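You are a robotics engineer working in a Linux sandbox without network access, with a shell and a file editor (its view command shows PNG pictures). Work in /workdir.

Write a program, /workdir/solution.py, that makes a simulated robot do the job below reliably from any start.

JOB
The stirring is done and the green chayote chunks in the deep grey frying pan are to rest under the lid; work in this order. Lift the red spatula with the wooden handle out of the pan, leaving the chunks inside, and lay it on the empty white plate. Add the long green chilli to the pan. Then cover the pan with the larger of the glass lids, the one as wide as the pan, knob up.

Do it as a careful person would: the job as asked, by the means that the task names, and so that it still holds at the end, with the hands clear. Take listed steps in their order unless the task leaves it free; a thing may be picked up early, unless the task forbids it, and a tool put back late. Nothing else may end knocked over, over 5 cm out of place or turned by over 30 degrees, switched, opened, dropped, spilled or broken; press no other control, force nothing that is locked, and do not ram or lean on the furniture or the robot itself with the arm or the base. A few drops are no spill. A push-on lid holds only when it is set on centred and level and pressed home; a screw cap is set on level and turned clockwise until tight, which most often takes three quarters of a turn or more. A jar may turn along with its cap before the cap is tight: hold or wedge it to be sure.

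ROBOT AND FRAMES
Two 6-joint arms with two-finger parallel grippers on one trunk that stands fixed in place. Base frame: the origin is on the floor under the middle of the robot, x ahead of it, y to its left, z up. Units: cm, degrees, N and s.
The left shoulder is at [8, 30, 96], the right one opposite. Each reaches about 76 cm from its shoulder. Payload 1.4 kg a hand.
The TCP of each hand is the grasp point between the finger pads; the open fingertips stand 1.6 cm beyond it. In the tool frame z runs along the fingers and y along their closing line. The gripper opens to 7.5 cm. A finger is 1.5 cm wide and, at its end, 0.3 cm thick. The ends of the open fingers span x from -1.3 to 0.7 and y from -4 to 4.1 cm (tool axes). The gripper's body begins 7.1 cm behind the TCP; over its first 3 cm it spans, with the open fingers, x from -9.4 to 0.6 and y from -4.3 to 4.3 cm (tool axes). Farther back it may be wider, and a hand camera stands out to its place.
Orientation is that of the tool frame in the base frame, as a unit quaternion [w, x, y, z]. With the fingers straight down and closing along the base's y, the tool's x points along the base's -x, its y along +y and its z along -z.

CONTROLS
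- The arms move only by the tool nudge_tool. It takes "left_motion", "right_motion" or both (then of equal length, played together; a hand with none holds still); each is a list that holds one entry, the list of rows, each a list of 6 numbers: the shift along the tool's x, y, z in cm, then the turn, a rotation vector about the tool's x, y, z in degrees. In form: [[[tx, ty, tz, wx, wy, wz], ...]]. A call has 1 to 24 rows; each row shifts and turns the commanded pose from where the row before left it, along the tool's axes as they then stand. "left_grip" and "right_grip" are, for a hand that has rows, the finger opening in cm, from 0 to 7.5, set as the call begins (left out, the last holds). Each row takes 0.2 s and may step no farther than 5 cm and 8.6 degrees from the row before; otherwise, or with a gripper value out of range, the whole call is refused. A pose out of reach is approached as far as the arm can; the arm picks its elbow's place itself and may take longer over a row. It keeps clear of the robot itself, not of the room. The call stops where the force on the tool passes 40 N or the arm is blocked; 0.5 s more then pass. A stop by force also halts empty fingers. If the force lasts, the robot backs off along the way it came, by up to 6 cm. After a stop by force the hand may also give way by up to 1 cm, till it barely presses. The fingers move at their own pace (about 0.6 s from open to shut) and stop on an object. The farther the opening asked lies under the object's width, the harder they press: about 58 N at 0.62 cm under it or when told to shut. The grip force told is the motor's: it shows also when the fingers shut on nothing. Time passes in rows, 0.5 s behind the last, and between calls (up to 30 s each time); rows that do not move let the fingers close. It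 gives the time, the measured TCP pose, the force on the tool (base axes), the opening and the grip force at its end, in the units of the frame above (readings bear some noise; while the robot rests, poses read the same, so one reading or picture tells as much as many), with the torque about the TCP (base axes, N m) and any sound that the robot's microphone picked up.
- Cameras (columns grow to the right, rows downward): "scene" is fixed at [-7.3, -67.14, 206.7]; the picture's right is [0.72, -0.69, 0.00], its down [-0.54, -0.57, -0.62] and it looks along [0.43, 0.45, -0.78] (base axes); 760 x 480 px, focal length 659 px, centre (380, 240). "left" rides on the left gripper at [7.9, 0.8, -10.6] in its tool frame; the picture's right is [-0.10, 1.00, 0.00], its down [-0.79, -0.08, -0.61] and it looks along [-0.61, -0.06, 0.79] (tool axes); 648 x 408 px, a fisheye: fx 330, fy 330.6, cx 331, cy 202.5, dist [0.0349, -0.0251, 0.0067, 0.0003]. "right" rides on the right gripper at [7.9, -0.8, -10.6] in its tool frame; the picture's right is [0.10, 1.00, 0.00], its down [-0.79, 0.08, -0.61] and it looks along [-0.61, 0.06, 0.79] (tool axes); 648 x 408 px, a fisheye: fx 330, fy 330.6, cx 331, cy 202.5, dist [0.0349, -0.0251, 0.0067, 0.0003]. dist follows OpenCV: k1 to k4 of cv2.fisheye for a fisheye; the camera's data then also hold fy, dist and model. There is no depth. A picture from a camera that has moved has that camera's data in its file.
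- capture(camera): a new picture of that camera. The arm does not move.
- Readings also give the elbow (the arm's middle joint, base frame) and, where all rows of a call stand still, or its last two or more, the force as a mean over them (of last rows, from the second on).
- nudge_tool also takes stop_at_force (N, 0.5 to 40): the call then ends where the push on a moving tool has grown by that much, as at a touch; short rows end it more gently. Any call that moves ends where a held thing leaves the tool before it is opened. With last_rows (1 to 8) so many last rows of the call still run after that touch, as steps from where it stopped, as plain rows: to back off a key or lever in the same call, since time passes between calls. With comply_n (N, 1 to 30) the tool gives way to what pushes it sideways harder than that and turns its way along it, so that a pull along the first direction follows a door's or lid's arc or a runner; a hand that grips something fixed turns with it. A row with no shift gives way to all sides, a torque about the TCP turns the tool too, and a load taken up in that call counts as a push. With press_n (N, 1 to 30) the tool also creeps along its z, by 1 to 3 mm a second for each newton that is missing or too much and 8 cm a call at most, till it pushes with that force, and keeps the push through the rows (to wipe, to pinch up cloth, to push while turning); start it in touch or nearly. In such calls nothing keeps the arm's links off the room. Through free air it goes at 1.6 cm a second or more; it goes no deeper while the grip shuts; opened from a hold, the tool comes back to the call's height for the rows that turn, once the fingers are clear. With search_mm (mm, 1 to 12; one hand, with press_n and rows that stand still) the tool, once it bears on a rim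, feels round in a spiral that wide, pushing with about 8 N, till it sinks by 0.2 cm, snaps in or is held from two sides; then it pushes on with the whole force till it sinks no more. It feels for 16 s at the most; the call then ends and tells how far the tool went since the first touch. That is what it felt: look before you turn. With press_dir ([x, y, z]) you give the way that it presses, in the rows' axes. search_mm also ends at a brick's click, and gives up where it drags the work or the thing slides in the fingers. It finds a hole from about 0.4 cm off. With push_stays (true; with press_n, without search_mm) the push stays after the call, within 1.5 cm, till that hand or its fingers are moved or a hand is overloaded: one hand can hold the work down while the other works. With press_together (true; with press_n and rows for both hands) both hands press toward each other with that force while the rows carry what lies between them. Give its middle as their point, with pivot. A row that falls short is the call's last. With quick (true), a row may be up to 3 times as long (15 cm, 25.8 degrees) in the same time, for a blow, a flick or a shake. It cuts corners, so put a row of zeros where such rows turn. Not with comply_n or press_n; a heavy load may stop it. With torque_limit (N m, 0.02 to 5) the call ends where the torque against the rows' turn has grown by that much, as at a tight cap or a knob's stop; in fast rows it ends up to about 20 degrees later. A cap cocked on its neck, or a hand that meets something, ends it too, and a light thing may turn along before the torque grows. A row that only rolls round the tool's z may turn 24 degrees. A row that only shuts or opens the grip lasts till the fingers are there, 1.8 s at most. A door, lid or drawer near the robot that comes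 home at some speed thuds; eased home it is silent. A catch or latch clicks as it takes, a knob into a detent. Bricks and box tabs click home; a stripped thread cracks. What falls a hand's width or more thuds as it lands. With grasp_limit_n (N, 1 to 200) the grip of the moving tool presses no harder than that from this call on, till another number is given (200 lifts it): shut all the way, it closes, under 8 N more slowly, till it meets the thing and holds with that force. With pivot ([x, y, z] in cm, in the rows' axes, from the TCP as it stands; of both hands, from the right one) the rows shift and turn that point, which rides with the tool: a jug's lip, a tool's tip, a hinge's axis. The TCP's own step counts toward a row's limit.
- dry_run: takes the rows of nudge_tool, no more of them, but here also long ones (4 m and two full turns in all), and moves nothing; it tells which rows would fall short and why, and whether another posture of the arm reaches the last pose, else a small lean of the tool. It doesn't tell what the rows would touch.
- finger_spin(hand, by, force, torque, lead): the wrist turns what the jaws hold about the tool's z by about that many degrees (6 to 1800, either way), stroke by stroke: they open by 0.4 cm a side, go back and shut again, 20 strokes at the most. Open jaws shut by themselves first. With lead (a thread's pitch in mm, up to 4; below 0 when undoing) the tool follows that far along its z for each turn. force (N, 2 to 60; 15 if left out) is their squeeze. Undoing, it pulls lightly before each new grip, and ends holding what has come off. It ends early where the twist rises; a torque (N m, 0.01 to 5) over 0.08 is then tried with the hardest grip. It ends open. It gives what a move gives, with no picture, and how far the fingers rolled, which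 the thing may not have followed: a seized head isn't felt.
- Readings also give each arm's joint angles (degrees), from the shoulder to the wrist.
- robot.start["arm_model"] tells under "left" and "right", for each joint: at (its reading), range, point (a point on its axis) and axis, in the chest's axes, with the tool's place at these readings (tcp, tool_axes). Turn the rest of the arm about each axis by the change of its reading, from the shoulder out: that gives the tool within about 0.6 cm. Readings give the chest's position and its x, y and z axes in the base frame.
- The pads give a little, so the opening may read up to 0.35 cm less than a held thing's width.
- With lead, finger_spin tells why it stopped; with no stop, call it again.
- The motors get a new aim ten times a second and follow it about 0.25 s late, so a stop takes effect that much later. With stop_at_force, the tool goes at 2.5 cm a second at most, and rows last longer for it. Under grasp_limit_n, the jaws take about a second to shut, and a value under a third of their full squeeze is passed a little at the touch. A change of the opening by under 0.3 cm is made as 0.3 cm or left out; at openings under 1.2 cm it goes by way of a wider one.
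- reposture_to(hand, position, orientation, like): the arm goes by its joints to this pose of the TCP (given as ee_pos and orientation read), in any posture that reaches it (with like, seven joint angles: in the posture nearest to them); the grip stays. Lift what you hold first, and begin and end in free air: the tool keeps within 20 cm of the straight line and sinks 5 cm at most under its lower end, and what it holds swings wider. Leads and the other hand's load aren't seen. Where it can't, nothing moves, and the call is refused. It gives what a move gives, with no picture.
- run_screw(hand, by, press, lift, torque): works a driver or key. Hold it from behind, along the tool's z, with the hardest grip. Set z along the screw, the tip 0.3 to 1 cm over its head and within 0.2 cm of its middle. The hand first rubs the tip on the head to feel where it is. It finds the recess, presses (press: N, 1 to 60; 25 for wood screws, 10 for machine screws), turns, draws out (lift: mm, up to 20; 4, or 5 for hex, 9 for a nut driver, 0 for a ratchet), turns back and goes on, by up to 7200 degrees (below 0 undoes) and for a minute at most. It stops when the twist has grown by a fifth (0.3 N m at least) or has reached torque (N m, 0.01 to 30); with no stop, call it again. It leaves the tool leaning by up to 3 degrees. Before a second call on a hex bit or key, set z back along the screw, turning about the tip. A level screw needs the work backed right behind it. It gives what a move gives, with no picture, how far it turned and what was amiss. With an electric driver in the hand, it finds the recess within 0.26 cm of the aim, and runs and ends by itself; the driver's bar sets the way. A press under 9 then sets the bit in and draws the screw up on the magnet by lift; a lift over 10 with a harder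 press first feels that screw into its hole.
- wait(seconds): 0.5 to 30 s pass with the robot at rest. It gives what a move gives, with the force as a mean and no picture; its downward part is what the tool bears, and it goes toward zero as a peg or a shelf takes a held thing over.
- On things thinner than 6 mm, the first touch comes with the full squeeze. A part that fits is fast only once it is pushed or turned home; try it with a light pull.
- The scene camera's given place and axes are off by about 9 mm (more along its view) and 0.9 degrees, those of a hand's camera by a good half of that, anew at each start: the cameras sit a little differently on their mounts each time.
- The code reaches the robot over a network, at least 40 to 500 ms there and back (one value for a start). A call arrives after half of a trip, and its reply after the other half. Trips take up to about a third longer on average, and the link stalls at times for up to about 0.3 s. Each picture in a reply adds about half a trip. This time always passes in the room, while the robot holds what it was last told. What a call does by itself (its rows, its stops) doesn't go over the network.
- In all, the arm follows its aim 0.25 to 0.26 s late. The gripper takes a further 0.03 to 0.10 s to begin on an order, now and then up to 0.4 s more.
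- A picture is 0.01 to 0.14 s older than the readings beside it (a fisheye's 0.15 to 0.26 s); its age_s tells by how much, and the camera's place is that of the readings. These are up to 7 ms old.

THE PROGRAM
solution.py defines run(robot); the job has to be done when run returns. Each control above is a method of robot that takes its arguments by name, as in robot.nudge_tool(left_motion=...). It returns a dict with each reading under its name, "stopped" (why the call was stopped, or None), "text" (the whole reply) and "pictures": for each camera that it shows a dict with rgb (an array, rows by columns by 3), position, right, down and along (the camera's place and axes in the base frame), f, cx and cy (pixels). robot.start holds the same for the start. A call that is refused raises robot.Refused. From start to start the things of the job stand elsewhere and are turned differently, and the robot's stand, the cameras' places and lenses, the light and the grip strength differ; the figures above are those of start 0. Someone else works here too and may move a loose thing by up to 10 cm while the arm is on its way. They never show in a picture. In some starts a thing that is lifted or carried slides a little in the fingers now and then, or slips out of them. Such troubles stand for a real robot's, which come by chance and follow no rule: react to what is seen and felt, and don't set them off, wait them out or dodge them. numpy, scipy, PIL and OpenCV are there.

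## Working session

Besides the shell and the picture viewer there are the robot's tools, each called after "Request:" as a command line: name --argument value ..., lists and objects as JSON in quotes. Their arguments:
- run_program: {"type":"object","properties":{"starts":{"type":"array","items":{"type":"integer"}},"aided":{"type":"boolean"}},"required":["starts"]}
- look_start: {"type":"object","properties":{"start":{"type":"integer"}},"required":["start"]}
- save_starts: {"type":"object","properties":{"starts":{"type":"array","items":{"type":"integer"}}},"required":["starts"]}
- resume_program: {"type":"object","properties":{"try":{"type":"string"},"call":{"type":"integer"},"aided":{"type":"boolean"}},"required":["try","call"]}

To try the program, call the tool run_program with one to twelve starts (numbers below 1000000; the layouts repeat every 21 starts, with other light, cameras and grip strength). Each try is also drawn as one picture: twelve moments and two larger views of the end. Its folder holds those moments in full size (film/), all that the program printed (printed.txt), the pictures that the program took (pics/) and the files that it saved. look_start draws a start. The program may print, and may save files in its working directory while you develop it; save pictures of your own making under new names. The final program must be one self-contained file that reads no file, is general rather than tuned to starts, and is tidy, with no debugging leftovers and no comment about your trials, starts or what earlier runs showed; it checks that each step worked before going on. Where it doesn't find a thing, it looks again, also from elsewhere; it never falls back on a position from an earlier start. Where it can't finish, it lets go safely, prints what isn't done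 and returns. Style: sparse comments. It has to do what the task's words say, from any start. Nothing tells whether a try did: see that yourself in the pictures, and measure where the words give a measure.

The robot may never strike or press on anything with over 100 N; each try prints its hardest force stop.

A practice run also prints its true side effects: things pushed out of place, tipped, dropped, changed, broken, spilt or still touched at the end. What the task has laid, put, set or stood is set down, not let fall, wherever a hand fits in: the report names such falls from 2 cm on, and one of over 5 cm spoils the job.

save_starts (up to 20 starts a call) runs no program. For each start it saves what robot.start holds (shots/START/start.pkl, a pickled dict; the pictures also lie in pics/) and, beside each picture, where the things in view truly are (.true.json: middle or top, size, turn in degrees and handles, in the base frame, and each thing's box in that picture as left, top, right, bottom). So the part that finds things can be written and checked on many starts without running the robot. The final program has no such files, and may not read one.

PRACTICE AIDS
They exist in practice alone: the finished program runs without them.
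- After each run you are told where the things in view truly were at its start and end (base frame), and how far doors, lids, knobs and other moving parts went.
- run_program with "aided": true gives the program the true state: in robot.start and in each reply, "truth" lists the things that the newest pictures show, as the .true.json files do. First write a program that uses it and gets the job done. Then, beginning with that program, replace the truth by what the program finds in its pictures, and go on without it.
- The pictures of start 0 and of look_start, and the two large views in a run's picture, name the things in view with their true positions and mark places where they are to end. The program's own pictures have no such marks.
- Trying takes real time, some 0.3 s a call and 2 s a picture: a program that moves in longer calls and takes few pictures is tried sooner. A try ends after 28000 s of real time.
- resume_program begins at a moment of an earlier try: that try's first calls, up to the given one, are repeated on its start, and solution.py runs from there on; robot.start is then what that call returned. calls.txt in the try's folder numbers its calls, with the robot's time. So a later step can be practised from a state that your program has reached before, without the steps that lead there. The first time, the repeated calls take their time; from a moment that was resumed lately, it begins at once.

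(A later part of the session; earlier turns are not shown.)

```bash
cd /workdir && cat src/c_job.py
```

```text
# ---------------------------------------------------------------- the job

# Points on each thing's surface, to keep the hands off it.
SURFACES = {
    "pan": np.vstack([circle(r, z, 90) for r, z in ((12, 1), (13.2, 3), (13.9, 5), (14.2, 6.5), (14.4, PAN_HEIGHT))]
                     + [circle(r, PAN_HEIGHT, 90)[40:51] for r in (15.6, 16.8)]
                     + [np.linspace([15, y, PAN_HEIGHT], [35.5, y, 10.3], 21) for y in (-1.5, 1.5)]),
    "plate": circle(PLATE_RADIUS, PLATE_HEIGHT, 60),
    "lid": np.vstack([circle(r, z, 90) for r, z in ((LID_RADIUS, -5.5), (11, -4.1), (7, -3.1), (KNOB_RADIUS, 0.8))]),
    "spatula": np.vstack([edge[2] for edge in OUTLINES["spatula"]]),
    "chilli": OUTLINES["chilli"][0][2],
}
# Heights over the worktop at which a thing's origin may lie
HEIGHTS = {"pan": [0], "plate": [0], "lid": KNOB_HEIGHT + np.arange(9), "spatula": range(10), "chilli": range(1, 9)}
# Finger opening to take a thing, and the least and most while it is held
OPENINGS = {"spatula": (3.8, 0.25, 1.9), "chilli": (4.2, 0.7, 2.3), "lid": (OPEN, 3.9, 5.0)}
# Distance, slant and bearing of the views that place a thing; wrist twist and distance of those that calibrate
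LOOKS = ((36, 0, 0), (33, 35, -60), (33, 35, 60))
CALIBRATION_LOOKS = ((110, 42), (110, 28), (55, 38), (0, 42), (-55, 30), (-110, 40))
WORK_MIDDLE = np.array([55.0, 0.0])


class Cook:
    def __init__(self, robot):
        self.robot = robot
        self.left, self.right = Arm(robot, "left"), Arm(robot, "right")
        self.worktop = USUAL_WORKTOP
        self.pan_scene = None
        self.places = {}
        self.held = None

    # ---- moving about

    @property
    def floor(self):
        """The height above which a hand clears everything on the worktop."""
        knob = self.places["lid"][2] if "lid" in self.places else self.worktop
        return max(self.worktop + 11.5, knob + 2)

    def above(self, arm, position, axes, rise=0.0):
        return arm.over(position, axes, position[2] + max(rise, self.floor - lowest_point((position, axes))))

    def withdraw(self, arm):
        position, axes = arm.pose
        lack = self.floor - lowest_point(arm.pose)
        if lack > 0.5:
            clear = self.above(arm, position, axes)
            arm.move(position + [-4, 0, lack] if clear is None else clear, axes, 2.0)

    def park(self, arm):
        if np.abs(arm.joints - PARKED).max() > 5:
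            self.withdraw(arm)
            arm.swing(PARKED, self.floor, grip=OPEN)

    def choose(self, arm, name, options):
        """Of (cost, position, axes), the pose that is cheapest once reach and room for the hand are counted."""
        others = cKDTree(np.vstack([placed(SURFACES[n], place) for n, place in self.places.items() if n != name]))
        spheres = hand_spheres(OPENINGS[name][0])
        best, least = None, np.inf
        for cost, position, axes in sorted(options, key=lambda option: option[0]):
            if cost >= least:
                break
            if not (arm.reaches(position, axes) and arm.reaches(position + 2 * UP, axes)):
                continue
            middles = position + spheres[:, :3] @ axes.T
            room = min((others.query(middles)[0] - spheres[:, 3]).min(), middles[0, 2] - spheres[0, 3] - self.worktop)
            cost += 12 * max(0, 1.5 - room) ** 2
            clear = self.above(arm, position, axes) if cost < least and room > -0.5 else None
            if clear is not None and cost + 0.5 * apart(clear, position) < least:
                best, least = (position, axes), cost + 0.5 * apart(clear, position)
        if best is None:
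            raise Mishap(f"no way to reach with the {name}")
        return best

    # ---- looking

    def scene(self):
        return View(self.robot.capture(camera="scene")["pictures"]["scene"])

    def look(self, arm, target, distance, **direction):
        """A list of the view of the target; empty where the arm finds no place to look from."""
        for farther in (0, 8, 16, 24):
            joints = arm.viewpoint(np.asarray(target[:3]), distance + farther, self.floor + 2.5, **direction)
            if joints is not None:
                arm.swing(joints, self.floor + 1, grip=OPEN)
                return [arm.capture()]
        return []

    def look_round(self, arm, target):
        self.withdraw(arm)
        views = []
        for distance, slant, bearing in LOOKS:
            views += self.look(arm, target, distance, slant=slant, bearing=bearing, unlike=views)
        return views

    def spot(self, name, views, around):
        """Note the thing's place if the views show it, and tell whether they do."""
        if not views:
            return False
        place, score = find(name, views, around, 25, self.worktop + np.array(HEIGHTS[name]))
        if score >= LEAST_AGREEMENT[name]:
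            self.places[name] = place
        return score >= LEAST_AGREEMENT[name]

    def hints(self, arm, name):
        """Where to look for a thing: where it was last seen, where the scene camera shows it, then all about."""
        if name in self.places:
            yield self.places[name][:3]
        self.park(arm)
        yield find(name, [self.scene()], WORK_MIDDLE, 60, [self.worktop + min(HEIGHTS[name])])[0][:3]
        for x, y in ((52, 20), (52, 40), (52, 0), (68, 10), (68, 35)):
            yield np.array([x, y * SIGN[arm.side], self.worktop])

    def locate(self, arm, name):
        """Place the thing from new views, and give these."""
        for hint in self.hints(arm, name):
            for _ in range(2):
                views = self.look_round(arm, hint)
                if not self.spot(name, views, hint):
                    break
                if np.linalg.norm(self.places[name][:3] - hint) < 8:
                    return views
                hint = self.places[name][:3]
        raise Unfinished(f"the {name} was not found")

    def pan_has_moved(self):
        """Follow the pan if the scene camera shows it elsewhere than before."""
        pan, scene = self.places["pan"], self.scene()
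        shift = shift_between(self.pan_scene, scene, pan[:3] + FOOD_HEIGHT * UP, PAN_RADIUS)
        if np.linalg.norm(shift) < 0.4:
            return False
        pan[:2] += shift
        self.pan_scene = scene
        return True

    def plate_has_moved(self):
        """Follow the plate if the right hand's camera shows it elsewhere than before."""
        plate = self.places["plate"]
        place, score = find("plate", [self.right.capture()], plate, 13, [self.worktop])
        if apart(place, plate) < 1.5 or score < LEAST_AGREEMENT["plate"]:
            return False
        self.places["plate"] = place
        return True

    def survey(self):
        """Calibrate the arms on the food in the pan, and note where the things are."""
        for arm in (self.left, self.right):
            position, axes = arm.pose
            if position[2] < self.worktop + 10:
                arm.move(at_height(position, self.worktop + 11), axes, 4.0)
            arm.swing(PARKED, self.floor)
        views = []
        for _ in range(3):
            self.pan_scene = self.scene()
            area = np.arange(25.0, 85), np.arange(-60.0, 60), [self.worktop + FOOD_HEIGHT]
            food = colour_peaks([self.pan_scene] + views, {"food": 1, "red": 1, "wood": -0.5}, 7, *area)[0]
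            views = []
            for arm in (self.left, self.right):
                for twist, distance in CALIBRATION_LOOKS:
                    views += self.look(arm, food + 2 * UP, distance, twist=twist)
                views += self.look(arm, [WORK_MIDDLE[0], 30 * SIGN[arm.side], self.worktop], 42)
                self.park(arm)
            agreed = calibrate([self.left, self.right], views)
            self.places["pan"], score = find("pan", views, food, 12, USUAL_WORKTOP + np.arange(-6, 7))
            if agreed and score >= LEAST_AGREEMENT["pan"] and not self.pan_has_moved():
                break
        else:
            raise Unfinished("the pan was not found")
        pan = self.places["pan"]
        self.worktop = pan[2]
        for name, span in (("plate", 60), ("lid", 60), ("chilli", 50), ("spatula", 25)):
            heights = HEIGHTS[name][:1] if name == "lid" else HEIGHTS[name]
            place, score = find(name, views, pan, span, self.worktop + np.array(heights))
            if score >= LEAST_AGREEMENT[name]:
                self.places[name] = place

    # ---- picking up and setting down

    def reach_for(self, arm, name, options):
        """Bring the open fingers round the thing, following it if it is moved meanwhile. Gives the pose."""
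        confirmed = False
        for _ in range(4):
            place = self.places[name]
            position, axes = self.choose(arm, name, options())
            arm.swing(arm.joints_for(self.above(arm, position, axes), axes), self.floor, grip=OPENINGS[name][0])
            if confirmed or shown_at(name, arm.capture(), place):
                arm.move(position + 1.5 * UP - 2 * axes[:, 2], axes)
                if confirmed or shown_at(name, arm.capture(), place):
                    break
            self.locate(arm, name)
            confirmed = apart(self.places[name], place) < 0.8
        else:
            raise Mishap(f"the {name} does not stay where it was seen")
        if arm.settle(position, axes) > 1.2:
            raise Mishap(f"the fingers did not get to the {name}")
        return position, axes

    def take(self, arm, name, force):
        arm.grip(0, force)
        self.held = arm, name, arm.pose
        if not self.holds():
            self.let_go()
            raise Mishap(f"the fingers missed the {name}")

    def holds(self):
        arm, name, _ = self.held
        return OPENINGS[name][1] < arm.gap < OPENINGS[name][2]

    def carry(self, position, axes, tolerance=1.0, speed=2.0):
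        arm, name, _ = self.held
        if position is None:
            raise Mishap(f"the {name} cannot be lifted clear")
        miss = arm.settle(position, axes, tolerance, speed)
        if arm.gap < 0.25:
            raise Mishap(f"the {name} slipped out")
        if miss > tolerance + 1.2:
            raise Mishap(f"the {name} is caught on something")

    def lower(self, position, axes, heights=(1.5, 0.7, 0), speed=1.0):
        """Go down in stages, each making up for the drift of the one before."""
        for height in heights:
            self.held[0].move(position + height * UP, axes, speed)

    def let_go(self):
        arm = self.held[0]
        arm.re_aim(arm.joints)
        self.held = None
        arm.grip(min(arm.gap + 2.2, OPEN), rows=5)

    def recover(self):
        """After a mishap: put back what is still in the hand, and get both hands clear."""
        if self.held:
            arm, name, (position, axes) = self.held
            if arm.gap < 0.25:
                self.places[name][:3] = at_height(arm.pose[0], self.worktop + max(HEIGHTS[name]))
            else:
                if apart(arm.pose[0], position) > 3:
                    self.withdraw(arm)
                    arm.move(at_height(position, arm.pose[0][2]), axes, 2.0)
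                self.lower(position, axes)
            self.let_go()
        for arm in (self.left, self.right):
            self.park(arm)

    # ---- the spatula

    def spatula_grasps(self):
        place = self.places["spatula"]
        for along, turn, lean, roll in itertools.product((0.3, 2.5), (0, 180), range(0, 51, 3), range(-45, 46, 3)):
            axes = attitude(place[3] + turn, lean, roll)
            position = self.off_worktop(placed([[along, 0, -0.1]], place)[0], axes, "spatula")
            yield abs(roll) + 0.1 * abs(lean - 25) + 4 * along, position, axes

    def off_worktop(self, position, axes, name):
        return position + UP * max(0, self.worktop - lowest_point((position, axes), OPENINGS[name][0]))

    def spatula_rests(self, grasp, on_edge, views):
        """Ways to lay the spatula across the plate, with its handle over bare worktop."""
        plate = self.places["plate"]
        frame = (placed(np.eye(3), self.places["spatula"]) - self.places["spatula"][:3]).T
        in_hand = frame.T @ grasp
        skew = np.degrees(np.arctan2(in_hand[1, 2], -in_hand[2, 2]))
        roll = 40 * np.sign(skew) - skew if on_edge else -skew / 2
        position = plate[:3] + (PLATE_HEIGHT + (1.3 if on_edge else 0.5)) * UP
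        overhang = grid(np.arange(PLATE_RADIUS + 2, HANDLE_END + 2.5, 0.4), np.arange(-2.4, 2.5, 0.4), [1.5])[:, :, 0]
        for yaw in range(-180, 180, 10):
            crowded = clutter(views, plate[:3] + overhang @ rotation([0, 0, yaw]).T)
            for pitch in (0, -8, 8):
                axes = rotation([0, 0, yaw]) @ rotation([0, pitch, 0]) @ rotation([roll, 0, 0]) @ in_hand
                yield 200 * max(0, crowded - 0.1) ** 2 + abs(pitch) + 0.05 * abs(yaw + 30), position, axes

    def move_spatula(self):
        arm = self.right
        plate_views = self.locate(arm, "plate")
        self.locate(arm, "spatula")
        position, grasp = self.reach_for(arm, "spatula", self.spatula_grasps)
        # Fingers that meet the flat handle askew would turn it on its edge if they pressed hard.
        self.take(arm, "spatula", 25 if abs(grasp[2, 1]) < 0.3 else 7)
        self.carry(position + 2 * UP, grasp, 1.5, 1.0)
        self.carry(self.above(arm, position, grasp, 8), grasp, speed=1.5)
        height = arm.pose[0][2]
        for _ in range(3):
            position, axes = self.choose(arm, "spatula", self.spatula_rests(grasp, arm.gap < 0.82, plate_views))
            self.carry(arm.over(position, axes, height), axes, 1.5)
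            self.carry(arm.over(position, axes, position[2] + 5), axes)
            if not self.plate_has_moved():
                break
        self.lower(position, axes)
        self.let_go()
        self.places["spatula"][:3] = position

    def spatula_on_plate(self):
        views, before = self.locate(self.right, "spatula"), self.places["plate"]
        if apart(self.places["spatula"], before) > 20:
            return False
        if apart(find("plate", views, before, 13, [self.worktop])[0], before) > 1.5:
            self.locate(self.right, "plate")
        spatula, plate = self.places["spatula"], self.places["plate"]
        return apart(spatula, plate) < 5 and apart(placed([[3, 0, 0]], spatula)[0], plate) < 7

    # ---- the chilli

    def chilli_grasps(self):
        place = self.places["chilli"]
        for along, turn, lean, roll in itertools.product((0, -2, 2), (0, 180), range(0, 51, 5), range(-40, 41, 4)):
            axes = attitude(place[3] + turn, lean, roll)
            position = self.off_worktop(placed([[along, 0, 0]], place)[0], axes, "chilli")
            yield abs(roll) + 0.3 * abs(lean - 25) + 4 * abs(along), position, axes

    def chilli_rests(self, grasp):
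        """Ways to lay the chilli on the food, clear of the pan's wall."""
        pan, chilli = self.places["pan"], self.places["chilli"]
        ends = (placed([[-7, 0, 0], [0, 0, 0], [5.3, 0, 0]], chilli) - grasp[0]) @ grasp[1]
        outward = yaw_of(pan[:3] - shoulder("right"))
        for short, turn, lean, roll in itertools.product((0, 2, 4, 6, 7.5), range(-60, 61, 15), range(10, 56, 5),
                                                         range(-30, 31, 10)):
            axes = attitude(outward + turn, lean, roll)
            points = pan[:3] - short * heading(outward) + (FOOD_HEIGHT + CHILLI_RADIUS) * UP + (ends - ends[1]) @ axes.T
            if apart(points, pan).max() < PAN_RADIUS - 3:
                cost = 4 * abs(points[0, 2] - points[2, 2]) + 0.3 * abs(roll) + 0.03 * abs(turn) + 0.5 * short
                yield cost, points[1] - axes @ ends[1], axes

    def chilli_within_rim(self):
        ends = placed([[-6, 0, 0], [4, 0, 0]], self.places["chilli"])
        return apart(ends, self.places["pan"]).max() < PAN_RADIUS

    def move_chilli(self):
        arm = self.right
        self.locate(arm, "chilli")
        if self.chilli_within_rim():
            return
        self.reach_for(arm, "chilli", self.chilli_grasps)
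        self.take(arm, "chilli", 12)
        grasp = arm.pose
        self.carry(self.above(arm, *grasp), grasp[1], speed=1.5)
        for _ in range(3):
            position, axes = self.choose(arm, "chilli", self.chilli_rests(grasp))
            self.carry(self.above(arm, position, axes), axes)
            if not self.pan_has_moved():
                break
        self.lower(position, axes)
        self.let_go()
        self.places["chilli"][:3] = position

    def chilli_in_pan(self):
        self.locate(self.right, "chilli")
        self.park(self.right)
        self.pan_has_moved()
        return self.chilli_within_rim()

    # ---- the lid

    def knob_grasp(self, lid, lean, turn=0):
        """The pose that has the knob well within the finger pads, for a lid at that place."""
        axes = tipping(lid) @ attitude(yaw_of(lid[:3] - shoulder("left")) + turn, lean)
        return placed([-2.3 * UP], lid)[0] - axes @ FINGER_CORNER, axes

    @property
    def lid_seat(self):
        return np.r_[self.places["pan"][:3] + (LID_SEAT + KNOB_HEIGHT) * UP, 0, 0]

    def lid_grasps(self):
        for lean, turn in itertools.product(range(30, 67, 2), range(-45, 46, 15)):
            seat, axes = self.knob_grasp(self.lid_seat, lean)
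            if self.left.reaches(seat + LID_CLEARANCE * UP, axes):
                yield lean + 0.2 * abs(turn), *self.knob_grasp(self.places["lid"], lean, turn)

    def move_lid(self):
        arm = self.left
        self.locate(arm, "lid")
        position, grasp = self.reach_for(arm, "lid", self.lid_grasps)
        lid = self.places["lid"]
        axes = tipping(lid).T @ grasp
        lean = np.degrees(np.arccos(-axes[2, 2]))
        # A lid that sits a little askew in the pan tips so that its edge is farther off than its knob.
        askew = at_height(lid - self.lid_seat, 0)
        beyond = -0.4 * askew if np.linalg.norm(askew) < 2 and not lid[4] else np.zeros(3)
        self.take(arm, "lid", 200)
        arm.take_weight(LID_WEIGHT)
        height = self.knob_grasp(self.lid_seat, lean)[0][2] + LID_CLEARANCE
        self.carry(position + 2 * UP, grasp, 1.5, 0.8)
        self.carry(arm.over(position, axes, height), axes, 0.7, 1.2)
        for _ in range(3):
            position, axes = self.knob_grasp(self.lid_seat, lean)
            self.carry(arm.over(position + beyond, axes, height), axes)
            if not self.pan_has_moved():
                break
        self.lower(position + beyond, axes, (2.6, 1.9, 1.3, 0.8, 0), 0.25)
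        self.let_go()
        self.places["lid"] = self.lid_seat

    def lid_on_pan(self):
        self.locate(self.left, "lid")
        self.park(self.left)
        self.pan_has_moved()
        lid, seat = self.places["lid"], self.lid_seat
        return apart(lid, seat) < 1 and abs(lid[2] - seat[2]) < 1.3 and not lid[4]

    # ---- all together

    def attempt(self, action, check):
        reason = "it did not end up where it should"
        for _ in range(8):
            try:
                action()
                if check():
                    return
            except (Mishap, self.robot.Refused) as mishap:
                reason = str(mishap)
                print("Trying again:", reason)
                self.get_clear()
        raise Unfinished(reason)

    def get_clear(self):
        for _ in range(4):
            try:
                return self.recover()
            except (Mishap, self.robot.Refused) as mishap:
                print("While getting clear:", mishap)


def run(robot):
    cook = Cook(robot)
    steps = [("find the pan", cook.survey, lambda: True),
             ("lay the spatula on the plate", cook.move_spatula, cook.spatula_on_plate),
             ("add the chilli to the pan", cook.move_chilli, cook.chilli_in_pan),
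             ("cover the pan with the large lid", cook.move_lid, cook.lid_on_pan)]
    try:
        while steps:
            cook.attempt(*steps[0][1:])
            steps.pop(0)
        print("The spatula is on the plate, the chilli is in the pan and the lid is on.")
    except Unfinished as reason:
        print(f"Not done: {'; '.join(step[0] for step in steps)} ({reason}).")
    finally:
        cook.get_clear()
```

View /workdir/runs/032_start176424/film.png

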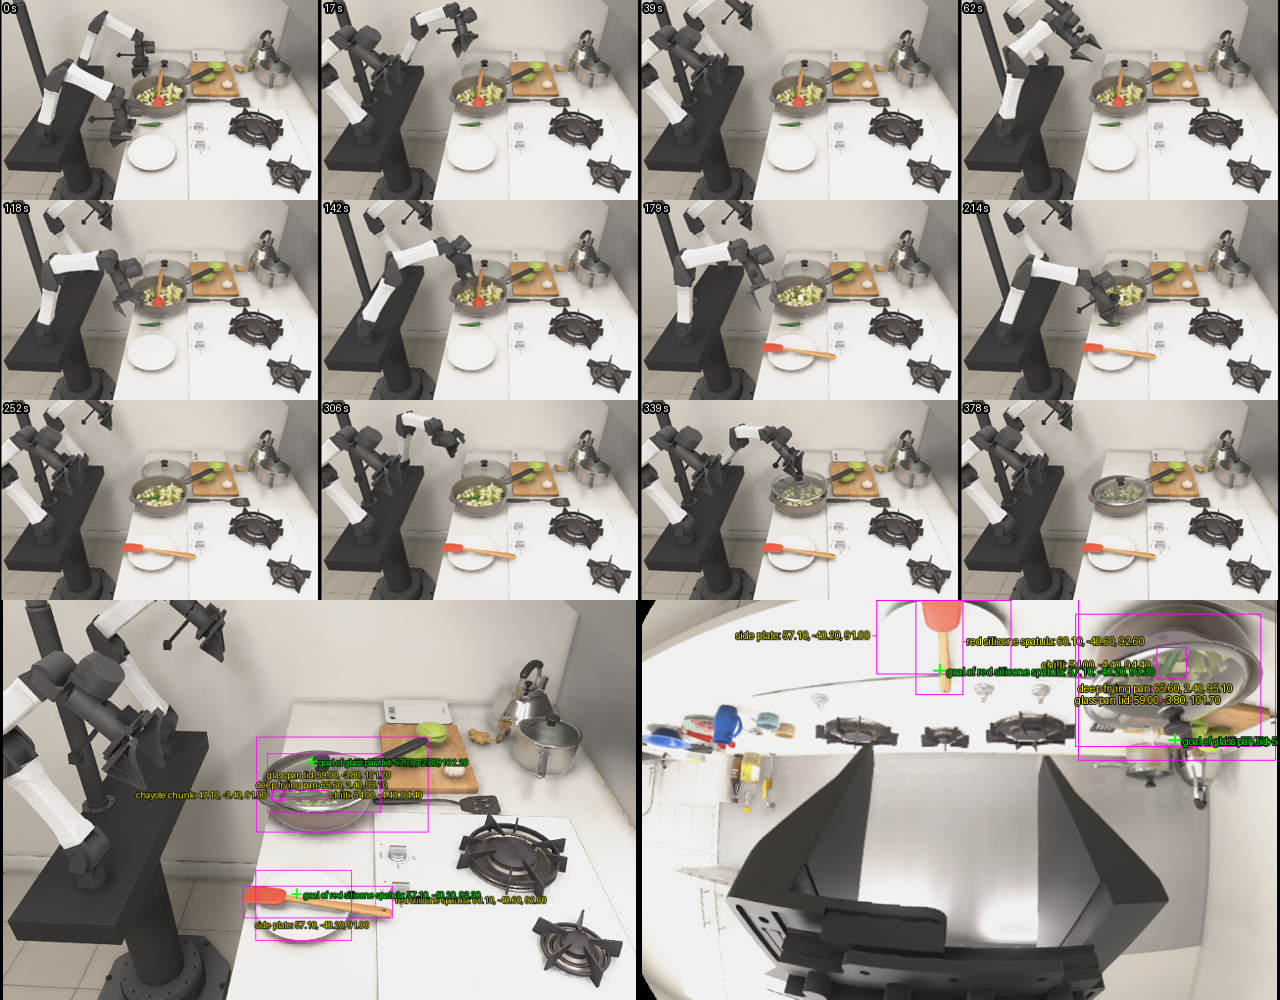

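```bash
cd /workdir && ls runs/032_start176424/pics | grep png | tail -12; cat dev/u1.py; cat dev/mont.py; cat src/z_dev.py; cat dev/data.py
```

```text
178_left.png
181_left.png
196_left.png
199_left.png
203_left.png
206_left.png
209_left.png
223_scene.png
235_left.png
238_left.png
241_left.png
244_scene.png
import sys,json; sys.path.insert(0,'/workdir/dev')
from data import *
def load_pics(run):
    i=int(run.split('start')[1]); rb=types.SimpleNamespace(start=pickle.load(open(f'/workdir/shots/{i}/start.pkl','rb')))
    arms={s:Arm(rb,s) for s in('left','right')}; T=shot(i).T; V=[]
    for f in sorted(glob.glob(f'/workdir/runs/{run}/pics/*.png')):
        n,c=os.path.basename(f)[:-4].split('_')
        if int(n)==0: continue
        p=json.load(open(f[:-3]+'json')); p['rgb']=cv2.imread(f)[...,::-1]
        v=View(p,arms.get(c)); v.T=T; v.n=int(n); v.cam=c; V.append(v)
    H=[v for v in V if v.arm]; cf=f'/workdir/runs/{run}/cal.pkl'; keys=('joint_offsets','mount_turn','shift','camera_to_tips')
    if not os.path.exists(cf):
        print(run,calibrate(list(arms.values()),H[:14])); pickle.dump({s:{k:getattr(a,k) for k in keys} for s,a in arms.items()},open(cf,'wb'))
    for s,d in pickle.load(open(cf,'rb')).items(): arms[s].__dict__.update(d)
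    for v in H: v.relocate()
    for a in arms.values(): a.robot=None
    return V,H
if __name__=='__main__':
  for d in sorted(glob.glob(f'/workdir/runs/{sys.argv[1]}_*')):
    run=d.split('/')[-1]
    if not os.path.exists('/workdir/shots/'+run.split('start')[1]): continue
    V,H=load_pics(run)
    if 'plate' not in V[0].T: print(run,'no plate truth'); continue
    sets=[('S',H[:14]),('s',[[v for v in V if not v.arm][1]]),('rrr',H[14:17])]
    if '441358' in run: sets.append(('rrr',H[17:20]))
    else:
        H[22].gap=1.0; H[22].relocate(); sets+=[('r',H[22:23]),('rrr',H[23:26])]
    pickle.dump(sets,open(f'/tmp/pl/{run}.pkl','wb'))
    o=run
    for kind,vs in sets:
        t=true(vs[0].T,'plate'); pan=true(vs[0].T,'pan')
        a,sp={'S':(pan,60),'s':([55,0],60),'rrr':(t+[3.3,-4.6,0,0,0],25),'r':(t+[.3,-.3,0,0,0],13)}[kind]
        p,s=find('plate',vs,a,sp,[90.]); o+=f' | {kind} {s:.2f} {apart(p,t):.1f}'
    print(o,flush=True)
import sys,glob,cv2,numpy as np,os
def mont(files,out,cols=3,w=520):
    ims=[]
    for f in files:
        im=cv2.imread(f) if isinstance(f,str) else f
        im=cv2.resize(im,(w,int(w*408/648)),interpolation=cv2.INTER_AREA)
        if isinstance(f,str): cv2.putText(im,os.path.basename(f)[:-4],(5,18),0,.6,(0,0,255),2)
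        ims.append(im)
    while len(ims)%cols: ims.append(ims[0]*0)
    cv2.imwrite(out,np.vstack([np.hstack(ims[i:i+cols]) for i in range(0,len(ims),cols)]))
if __name__=='__main__':
    mont(sys.argv[3:],'/workdir/dev/z.png',int(sys.argv[1]),int(sys.argv[2]))


# ---------------------------------------------------------------- DEV
import pickle, sys, traceback, time
np.set_printoptions(linewidth=200, suppress=True, precision=2)
LOG = []
DBG = []
def dbg(*a):
    DBG.append(' '.join(str(x) for x in a))
def short_truth(r):
    return {t['name'].split()[-1]: t for t in r.get('truth', []) if 'chunk' not in t['name'] and 'foot_top_z' in t and 'yaw' in t}
class Spy:
    def __init__(s, robot):
        s.r = robot; s.start = robot.start; s.Refused = robot.Refused; s.n = 0; s.T = short_truth(robot.start); LOG.append(('start', {}, robot.start))
    def __getattr__(s, name):
        def call(**kw):
            r = getattr(s.r, name)(**kw); s.n += 1
            LOG.append((name, kw, r))
            ch = ''
            for k, t in short_truth(r).items():
                o = s.T.get(k)
                if o is None or np.abs(np.subtract(o['centre'], t['centre'])).max() > .11 or o['tilt'] != t['tilt'] or o['yaw'] != t['yaw']:
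                    ch += f" | {k} {t['centre']} y{t['yaw']:.0f} t{t['tilt']} z{t['foot_top_z'][0]}"; s.T[k] = t
            if name == 'nudge_tool':
                sd = 'left' if 'left_motion' in kw else 'right'
                extra = [l for l in r['text'].split('\n') if not l.startswith(('left_', 'right_', 'chest', 't:')) and 'joints allow' not in l]
                dbg(f"  #{s.n} t{r['t']} {sd[0]}{len(kw[sd+'_motion'][0])}", r[sd+'_ee_pos'], 'F', np.round(r[sd+'_contact_force']).astype(int), 'g', r[sd+'_finger_gap'], round(r[sd+'_grip_force']), *extra, ch)
            elif ch or name == 'capture':
                dbg(f'  #{s.n}', name, kw.get('camera', ''), ch)
            return r
        return call
SPY = []
def true_place(name):
    T = SPY[0].T
    if name not in T: return None
    t = T[name]; c = np.array(t['centre'])
    if name == 'pan': return np.r_[at_height(c - 9.4 * heading(t['yaw']), 90), t['yaw'], 0]
    if name == 'plate': return np.r_[c[:2], t['foot_top_z'][0], 0, 0]
    if name == 'lid': return np.r_[np.array(t['handles'][0]) - .1 * UP, 0, t['tilt']]
    if name == 'spatula':
        d = unit(np.array(t['handles'][0]) - c); return np.r_[c - 3 * d, yaw_of(d), np.degrees(np.arcsin(d[2]))]
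    return np.r_[c + heading(t['yaw']), t['yaw'], 0]
_find = find
def find(name, views, *a):
    p, s = _find(name, views, *a); t = true_place(name); e = ''
    if t is not None:
        e = p - t; e[3] = (e[3] + 180) % 360 - 180
    dbg('FIND', name, ''.join(v.arm.side[0] if v.arm else 's' for v in views), p, 'score', round(float(s), 2), 'err', e)
    return p, s
def traced(cls, name, show=None):
    f = getattr(cls, name)
    def g(self, *a, **k):
        if not show: dbg('>', name, *[x for x in a if isinstance(x, str)])
        try:
            r = f(self, *a, **k)
        except Exception as e:
            dbg('EXC', name, repr(e)); raise
        if show: dbg(name.upper(), *show(self, a, r))
        return r
    setattr(cls, name, g)
for n in 'survey move_spatula move_chilli move_lid spatula_on_plate chilli_in_pan lid_on_pan recover let_go lower take'.split():
    if hasattr(Cook, n): traced(Cook, n)
def att(axes):
    a = Rotation.from_matrix(axes @ np.diag([-1., 1, -1])).as_euler('ZXY', degrees=True); return np.round([a[0], -a[2], a[1]])
traced(Cook, 'choose', lambda s, a, r: (a[1], r[0], 'ylr', att(r[1]), np.round(a[0].joints_for(*r))))
traced(Cook, 'reach_for', lambda s, a, r: (a[1], a[0].pose[0], a[0].pose[0] - r[0]))
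traced(Cook, 'carry', lambda s, a, r: (s.held[0].pose[0] - a[0], 'sag', s.held[0].sag))
traced(Cook, 'pan_has_moved', lambda s, a, r: (r, s.places['pan']))
traced(Cook, 'plate_has_moved', lambda s, a, r: (r,))
_shown = shown_at
def shown_at(name, view, place):
    r = _shown(name, view, place); p = refine([view], OUTLINES[name], place, [.5, .5, 0, 0, 0]); sc = agreement([view], OUTLINES[name], p[None], .35)[0]
    dbg('SHOWN', name, r, (p - place)[:2], round(sc, 2)); return r
_run = run
def run(robot):
    t0 = time.process_time()
    try:
        SPY.append(Spy(robot)); _run(SPY[0])
    except Exception:
        dbg(traceback.format_exc()); raise
    finally:
        dbg('cpu', time.process_time() - t0)
        open('dbg.txt', 'w').write('\n'.join(DBG) + '\n'); pickle.dump(LOG, open('log.pkl', 'wb'))
import sys,pickle,glob,os,types
import numpy as np, cv2
np.set_printoptions(linewidth=200,suppress=True,precision=2)
S=types.ModuleType('S'); sys.modules['S']=S
for f in ('a_core','b_see'):
    p=f'/workdir/src/{f}.py'
    if os.path.exists(p): exec(compile(open(p).read(),p,'exec'),S.__dict__)
globals().update({k:v for k,v in S.__dict__.items() if not k.startswith('__')})
def short(r):
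    return {t['name'].split()[-1]: t for t in r if 'chunk' not in t['name'] and 'foot_top_z' in t and 'yaw' in t}
def panc(T): t=T['pan']; return at_height(np.array(t['centre'])-9.4*heading(t['yaw']),90)
def load(run,ncal=13):
    log=pickle.load(open(f'/workdir/runs/{run}/log.pkl','rb'))
    rb=types.SimpleNamespace(start=log[0][2]); arms={s:Arm(rb,s) for s in('left','right')}
    T=short(rb.start.get('truth',[])); V=[]
    for n,(name,kw,r) in enumerate(log):
        if n==0: continue
        T={**T,**short(r.get('truth',[]))}
        if name=='capture':
            c=kw['camera']; v=View(r['pictures'][c],arms.get(c)); v.T=T; v.n=n; v.cam=c; V.append(v)
        elif 'left_ee_pos' in r:
            for a in arms.values(): a.read(r)
    for v in V[::-1]:
        T={**T,**v.T}; v.T=T
    H=[v for v in V if v.arm]
    cf=f'/workdir/runs/{run}/cal.pkl'
    keys=('joint_offsets','mount_turn','shift','camera_to_tips')
    if not os.path.exists(cf):
        calibrate(list(arms.values()),H[:ncal]); pickle.dump({s:{k:getattr(a,k) for k in keys} for s,a in arms.items()},open(cf,'wb'))
    for s,d in pickle.load(open(cf,'rb')).items(): arms[s].__dict__.update(d)
    for v in H: v.relocate()
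    return V,arms
def shot(i):
    s=pickle.load(open(f'/workdir/shots/{i}/start.pkl','rb')); v=View(s['pictures']['scene']); T={}
    for f in glob.glob(f'/workdir/shots/{i}/pics/*.true.json'):
        d=__import__('json').load(open(f)); T.update(short(d if isinstance(d,list) else d['things']))
    v.T=T; return v
RUNS=['006_start0','007_start20','008_start1','008_start3','008_start4']
sys.path.insert(0,'/workdir/dev')
from mont import mont
def true(T,name):
    if name=='pan': return np.r_[panc(T),T['pan']['yaw'],0]
    t=T[name]; c=np.array(t['centre'])
    if name in('plate','lid'): return np.r_[c[:2],t['foot_top_z'][0],0,0]
    if name=='spatula':
        d=unit(np.array(t['handles'][0])-c); return np.r_[c-3*d,yaw_of(d),np.degrees(np.arcsin(d[2]))]
    return np.r_[c+heading(t['yaw']),t['yaw'],0]
def err(f,T,name):
    e=f-true(T,name); e[3]=(e[3]+180)%360-180; return e
def tagged(run,tag,nth=0):
    """views taken just before the nth dbg line that starts with tag"""
    L=open(f'/workdir/runs/{run}/dbg.txt').read().split('\n'); i=[k for k,l in enumerate(L) if l.startswith(tag)][nth]
    return [int(l.split()[0][1:]) for l in L[:i] if l.startswith('  #') and ' capture ' in l]
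```

```bash
cd /workdir && cat src/b_see.py
```

```text
# ---------------------------------------------------------------- finding things
# A thing's place is (x, y, z, yaw, pitch). The pan and the plate have their origin under their middle, the lid in
# its knob, and the spatula and the chilli where they balance, with x toward the handle's end or the stem.

def circle(radius, z, count):
    angles = np.linspace(0, 2 * np.pi, count, endpoint=False)
    return np.column_stack([radius * np.cos(angles), radius * np.sin(angles), np.full(count, z)])


def round_edge(cue, contrast, radius, z, count):
    return cue, contrast, circle(radius, z, count), circle(1, 0, count)


def long_edge(cue, contrast, stations, half_widths, ends, z=0.0):
    points = [[x, s * w, z] for x, w in zip(stations, half_widths) for s in (-1, 1)]
    normals = [[0, s, 0] for _ in stations for s in (-1, 1)]
    points += [[x, y, z] for x, y in ends]
    normals += [[np.sign(x - np.mean(stations)), 0, 0] for x, _ in ends]
    return cue, contrast, np.array(points, float), np.array(normals, float)


# Each edge of an outline: the cue, its typical step from outside to inside, points and outward normals.
OUTLINES = {
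    "pan": [round_edge("light", -0.4, PAN_RADIUS, PAN_HEIGHT, 48),
            round_edge("light", -0.15, PAN_RADIUS - PAN_WALL, PAN_HEIGHT, 48)],
    "plate": [round_edge("white", 0.03, PLATE_RADIUS, PLATE_HEIGHT, 48)],
    "lid": [round_edge("tint", 0.35, KNOB_RADIUS, 0, 32), round_edge("line", 0.2, LID_RADIUS, 0.7 - KNOB_HEIGHT, 48)],
    "spatula": [long_edge("red", 0.7, np.linspace(-11.5, -6, 6), [2.55] * 6,
                          [(x, y) for x in (BLADE_TIP + 0.1, -3.85) for y in (-1, 0, 1)]),
                long_edge("wood", 0.7, np.linspace(-3, 15, 13), np.linspace(0.65, 1.2, 13), [(HANDLE_END, 0)])],
    "chilli": [long_edge("green", 0.7, np.linspace(-6, 3, 10),
                         [0.3, 0.45, 0.58, 0.68, 0.77, 0.85, 0.9, 0.9, 0.88, 0.82],
                         [(-6.9, 0), (3.7, -0.4), (3.7, 0.4)])],
}
DARK_KNOB = [OUTLINES["lid"][0], round_edge("light", -0.4, KNOB_RADIUS, 0, 20)]
PAN_HANDLE = [long_edge("light", -0.4, np.linspace(22, 33, 8), [1.6] * 8, [(35.5, 0)], z=9.0)]
LEAST_AGREEMENT = {"pan": 0.25, "plate": 0.065, "lid": 0.27, "spatula": 0.35, "chilli": 0.25}


def placed(points, places):
    """Points of a thing's own frame in the room, for one place or an array of them."""
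    places = np.asarray(places, float)
    turns = Rotation.from_euler("ZY", places[..., 3:] * [1, -1], degrees=True).as_matrix()
    return places[..., None, :3] + np.asarray(points, float) @ np.swapaxes(turns, -1, -2)


def tipping(place):
    """The turn that tips a level thing by the place's pitch."""
    return rotation(place[4] * cross(heading(place[3]), UP))


def grid(*axes):
    return np.stack(np.meshgrid(*axes, indexing="ij"), -1).astype(float)


def edge_strength(view, cue, contrast, inside, outside):
    """How clearly the view shows an edge between each pair of points: 1 at most, NaN where it cannot tell."""
    def change(a, b):
        return np.tanh(np.linalg.norm(view.sample("tint", a) - view.sample("tint", b), axis=-1) / contrast)

    def along_edge():
        middle, along = (inside + outside) / 2, np.cross(UP, outside - inside) / 2
        return middle - along, middle + along

    deeper = 2 * inside - outside
    if cue == "tint":
        # Any change of colour counts, if the thing itself is plain.
        return change(inside, outside) - change(inside, deeper)
    if cue == "line":
        return change(inside, outside) - change(*along_edge())
    inner = view.sample(cue, inside)
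    step = inner - view.sample(cue, outside)
    strength = np.tanh(step / contrast)
    if cue not in COLOURS:
        # A thing has much the same shade all along its edge.
        shade = np.take_along_axis(np.sort(inner), np.isfinite(inner).sum(axis=1, keepdims=True) // 2, 1)
        strength /= 1 + ((inner - shade) / (0.1 + abs(contrast))) ** 2
    if cue == "white":
        # White on white shows only a part of its edge: what counts is an unbroken arc round a plain face.
        face, behind, ahead = (view.sample(cue, points) for points in (deeper, *along_edge()))
        askew = np.nan_to_num((ahead - behind) / (0.3 * np.abs(step) + 0.005))
        strength *= (1 - np.tanh(np.abs(face - inner) / contrast)) / (1 + askew ** 2)
        strength *= np.maximum(uniform_filter1d(np.nan_to_num(strength), 21, mode="wrap"), 0)
    return strength


def agreement(views, outline, places, width):
    """How well the views show the outline at each of the places: near 1 for a clear edge all round."""
    if len(places) > 4000:
        return np.concatenate([agreement(views, outline, half, width) for half in np.array_split(places, 2)])
    total, count = np.zeros(len(places)), np.zeros(len(places))
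    for cue, contrast, points, normals in outline:
        inside, outside = placed(points - width * normals, places), placed(points + width * normals, places)
        for view in views:
            strength = edge_strength(view, cue, contrast, inside, outside)
            total += np.nansum(strength, axis=1)
            count += np.isfinite(strength).sum(axis=1)
    size = sum(len(edge[2]) for edge in outline)
    return total / np.maximum(count, size * min(0.5 * len(views), 1.5))


def refine(views, outline, place, steps):
    """The place nearby that the views agree with best. A step of zero keeps that coordinate."""
    moves = grid(*[[0, -s, s] if s else [0] for s in steps]).reshape(-1, 5)
    for scale, width in ((1, 0.6), (0.5, 0.35), (0.25, 0.2), (0.12, 0.15)):
        for _ in range(5):
            best = agreement(views, outline, place + scale * moves, width).argmax()
            place = place + scale * moves[best]
            if best == 0:
                break
    return place


def best_fits(views, outline, guesses, steps, count):
    """The best few of the guesses that lie apart from each other, refined."""
    scores, fits = agreement(views, outline, guesses, 0.6), []
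    while len(fits) < count and len(guesses):
        best = guesses[scores.argmax()]
        fits.append(refine(views, outline, best, steps))
        others = np.linalg.norm(guesses[:, :3] - best[:3], axis=1) > 2
        guesses, scores = guesses[others], scores[others]
    return np.array(fits)


def turned(point, yaws, pitches):
    return grid(*point[:3, None], yaws, pitches).reshape(-1, 5)


def best_turn(views, outline, point, yaws, pitches, width):
    places = turned(point, yaws, pitches)
    return places[agreement(views, outline, places, width).argmax()]


def colour_peaks(views, colours, size, xs, ys, levels):
    """On each level, the middle of the patch where the views show most of the colours, by their weights."""
    peaks = []
    for z in levels:
        points = grid(xs, ys, [z])[:, :, 0]
        seen = np.array([sum(weight * view.sample(cue, points) for cue, weight in colours.items()) for view in views])
        plan = np.nansum(seen, axis=0) / (np.isfinite(seen).sum(axis=0) + 1)
        peaks.append(points.reshape(-1, 3)[cv2.GaussianBlur(plan, (0, 0), size / (xs[1] - xs[0])).argmax()])
    return np.array(peaks)


def clutter(views, points):
    """How much the views show on a 2-D array of points that is not plain surface."""
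    light = np.array([view.sample("light", points) for view in views])
    edges = np.hypot(*np.gradient(light, axis=(1, 2)))
    return np.nansum(np.clip(edges / 0.02 - 0.7, 0, 1)) / max(np.isfinite(edges).sum(), 1)


def shift_between(before, after, middle, radius):
    """How far what lies round middle has been moved between two pictures of the scene camera."""
    span, cell = 12, 0.25

    def edges(view, half):
        offsets = np.arange(-half, half + cell / 2, cell)
        light = view.sample("light", middle + grid(offsets, offsets, [0])[:, :, 0])
        return np.nan_to_num(np.tanh(np.dstack(np.gradient(light)) / 0.05)).astype(np.float32)

    match = cv2.matchTemplate(edges(after, radius + span), edges(before, radius), cv2.TM_CCORR)
    return np.array(np.unravel_index(match.argmax(), match.shape)) * cell - span


def shown_at(name, view, place):
    """Whether the view shows the thing at about that place, rather than beside it."""
    offsets = np.arange(-7, 7.1, 0.25)
    places = place + grid(offsets, offsets, [0], [0], [0]).reshape(-1, 5)
    outline, share = (DARK_KNOB, 0.6) if name == "lid" else (OUTLINES[name], 0.95)
    scores = agreement([view], outline, places, 0.35)
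    return scores[apart(places, place) < 1.3].max() >= max(LEAST_AGREEMENT[name], share * scores.max())


def fit_lid(views, guess, steps):
    """The knob places the lid; the glass's edge tells its size and, roughly, how it is tipped. Both must show."""
    knob, edge = OUTLINES["lid"]
    place = best_turn(views, [edge], refine(views, [knob], guess, steps), range(0, 360, 8), range(0, 33, 2), 0.35)
    score = min(agreement(views, [part], place[None], 0.35)[0] for part in (knob, edge))
    if place[4] < 10:
        place[3:] = 0
    return place, score


def find(name, views, around, span, levels):
    """The best place for the thing within span of a point and near one of the levels, and its agreement."""
    xs, ys = (np.arange(middle - span, middle + span + 0.5) for middle in around[:2])
    steps = [0.5, 0.5, 0.5 if len(levels) > 1 else 0, 0, 0]
    if name in ("spatula", "chilli"):
        colour, size, middle, turns, pitches = {
            "spatula": ("red", 2, BLADE_MIDDLE, range(0, 360, 3), range(-10, 41, 5)),
            "chilli": ("green", 1.5, 0, range(0, 360, 8), range(-15, 16, 15))}[name]
        peaks = colour_peaks(views, {colour: 1}, size, xs, ys, levels)
        guesses = np.concatenate([turned(peak, turns, pitches) for peak in peaks])
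        guesses[:, :3] = placed([[-middle, 0, 0]], guesses)[:, 0]
        steps[3:] = turns.step, turns.step
    else:
        guesses = grid(xs, ys, levels, [0], [0]).reshape(-1, 5)
    places = best_fits(views, OUTLINES[name], guesses, steps, 3)
    if name == "lid":
        knobs = best_fits(views, DARK_KNOB, guesses, steps, 5) if len(levels) > 1 else []
        return max((fit_lid(views, guess, steps) for guess in (*places, *knobs)), key=lambda fit: fit[1])
    scores = agreement(views, OUTLINES[name], places, 0.35)
    place = places[scores.argmax()]
    if name == "pan":
        place = best_turn(views, PAN_HANDLE, place, range(0, 360, 2), [0], 1.0)
    return place, scores.max()
```

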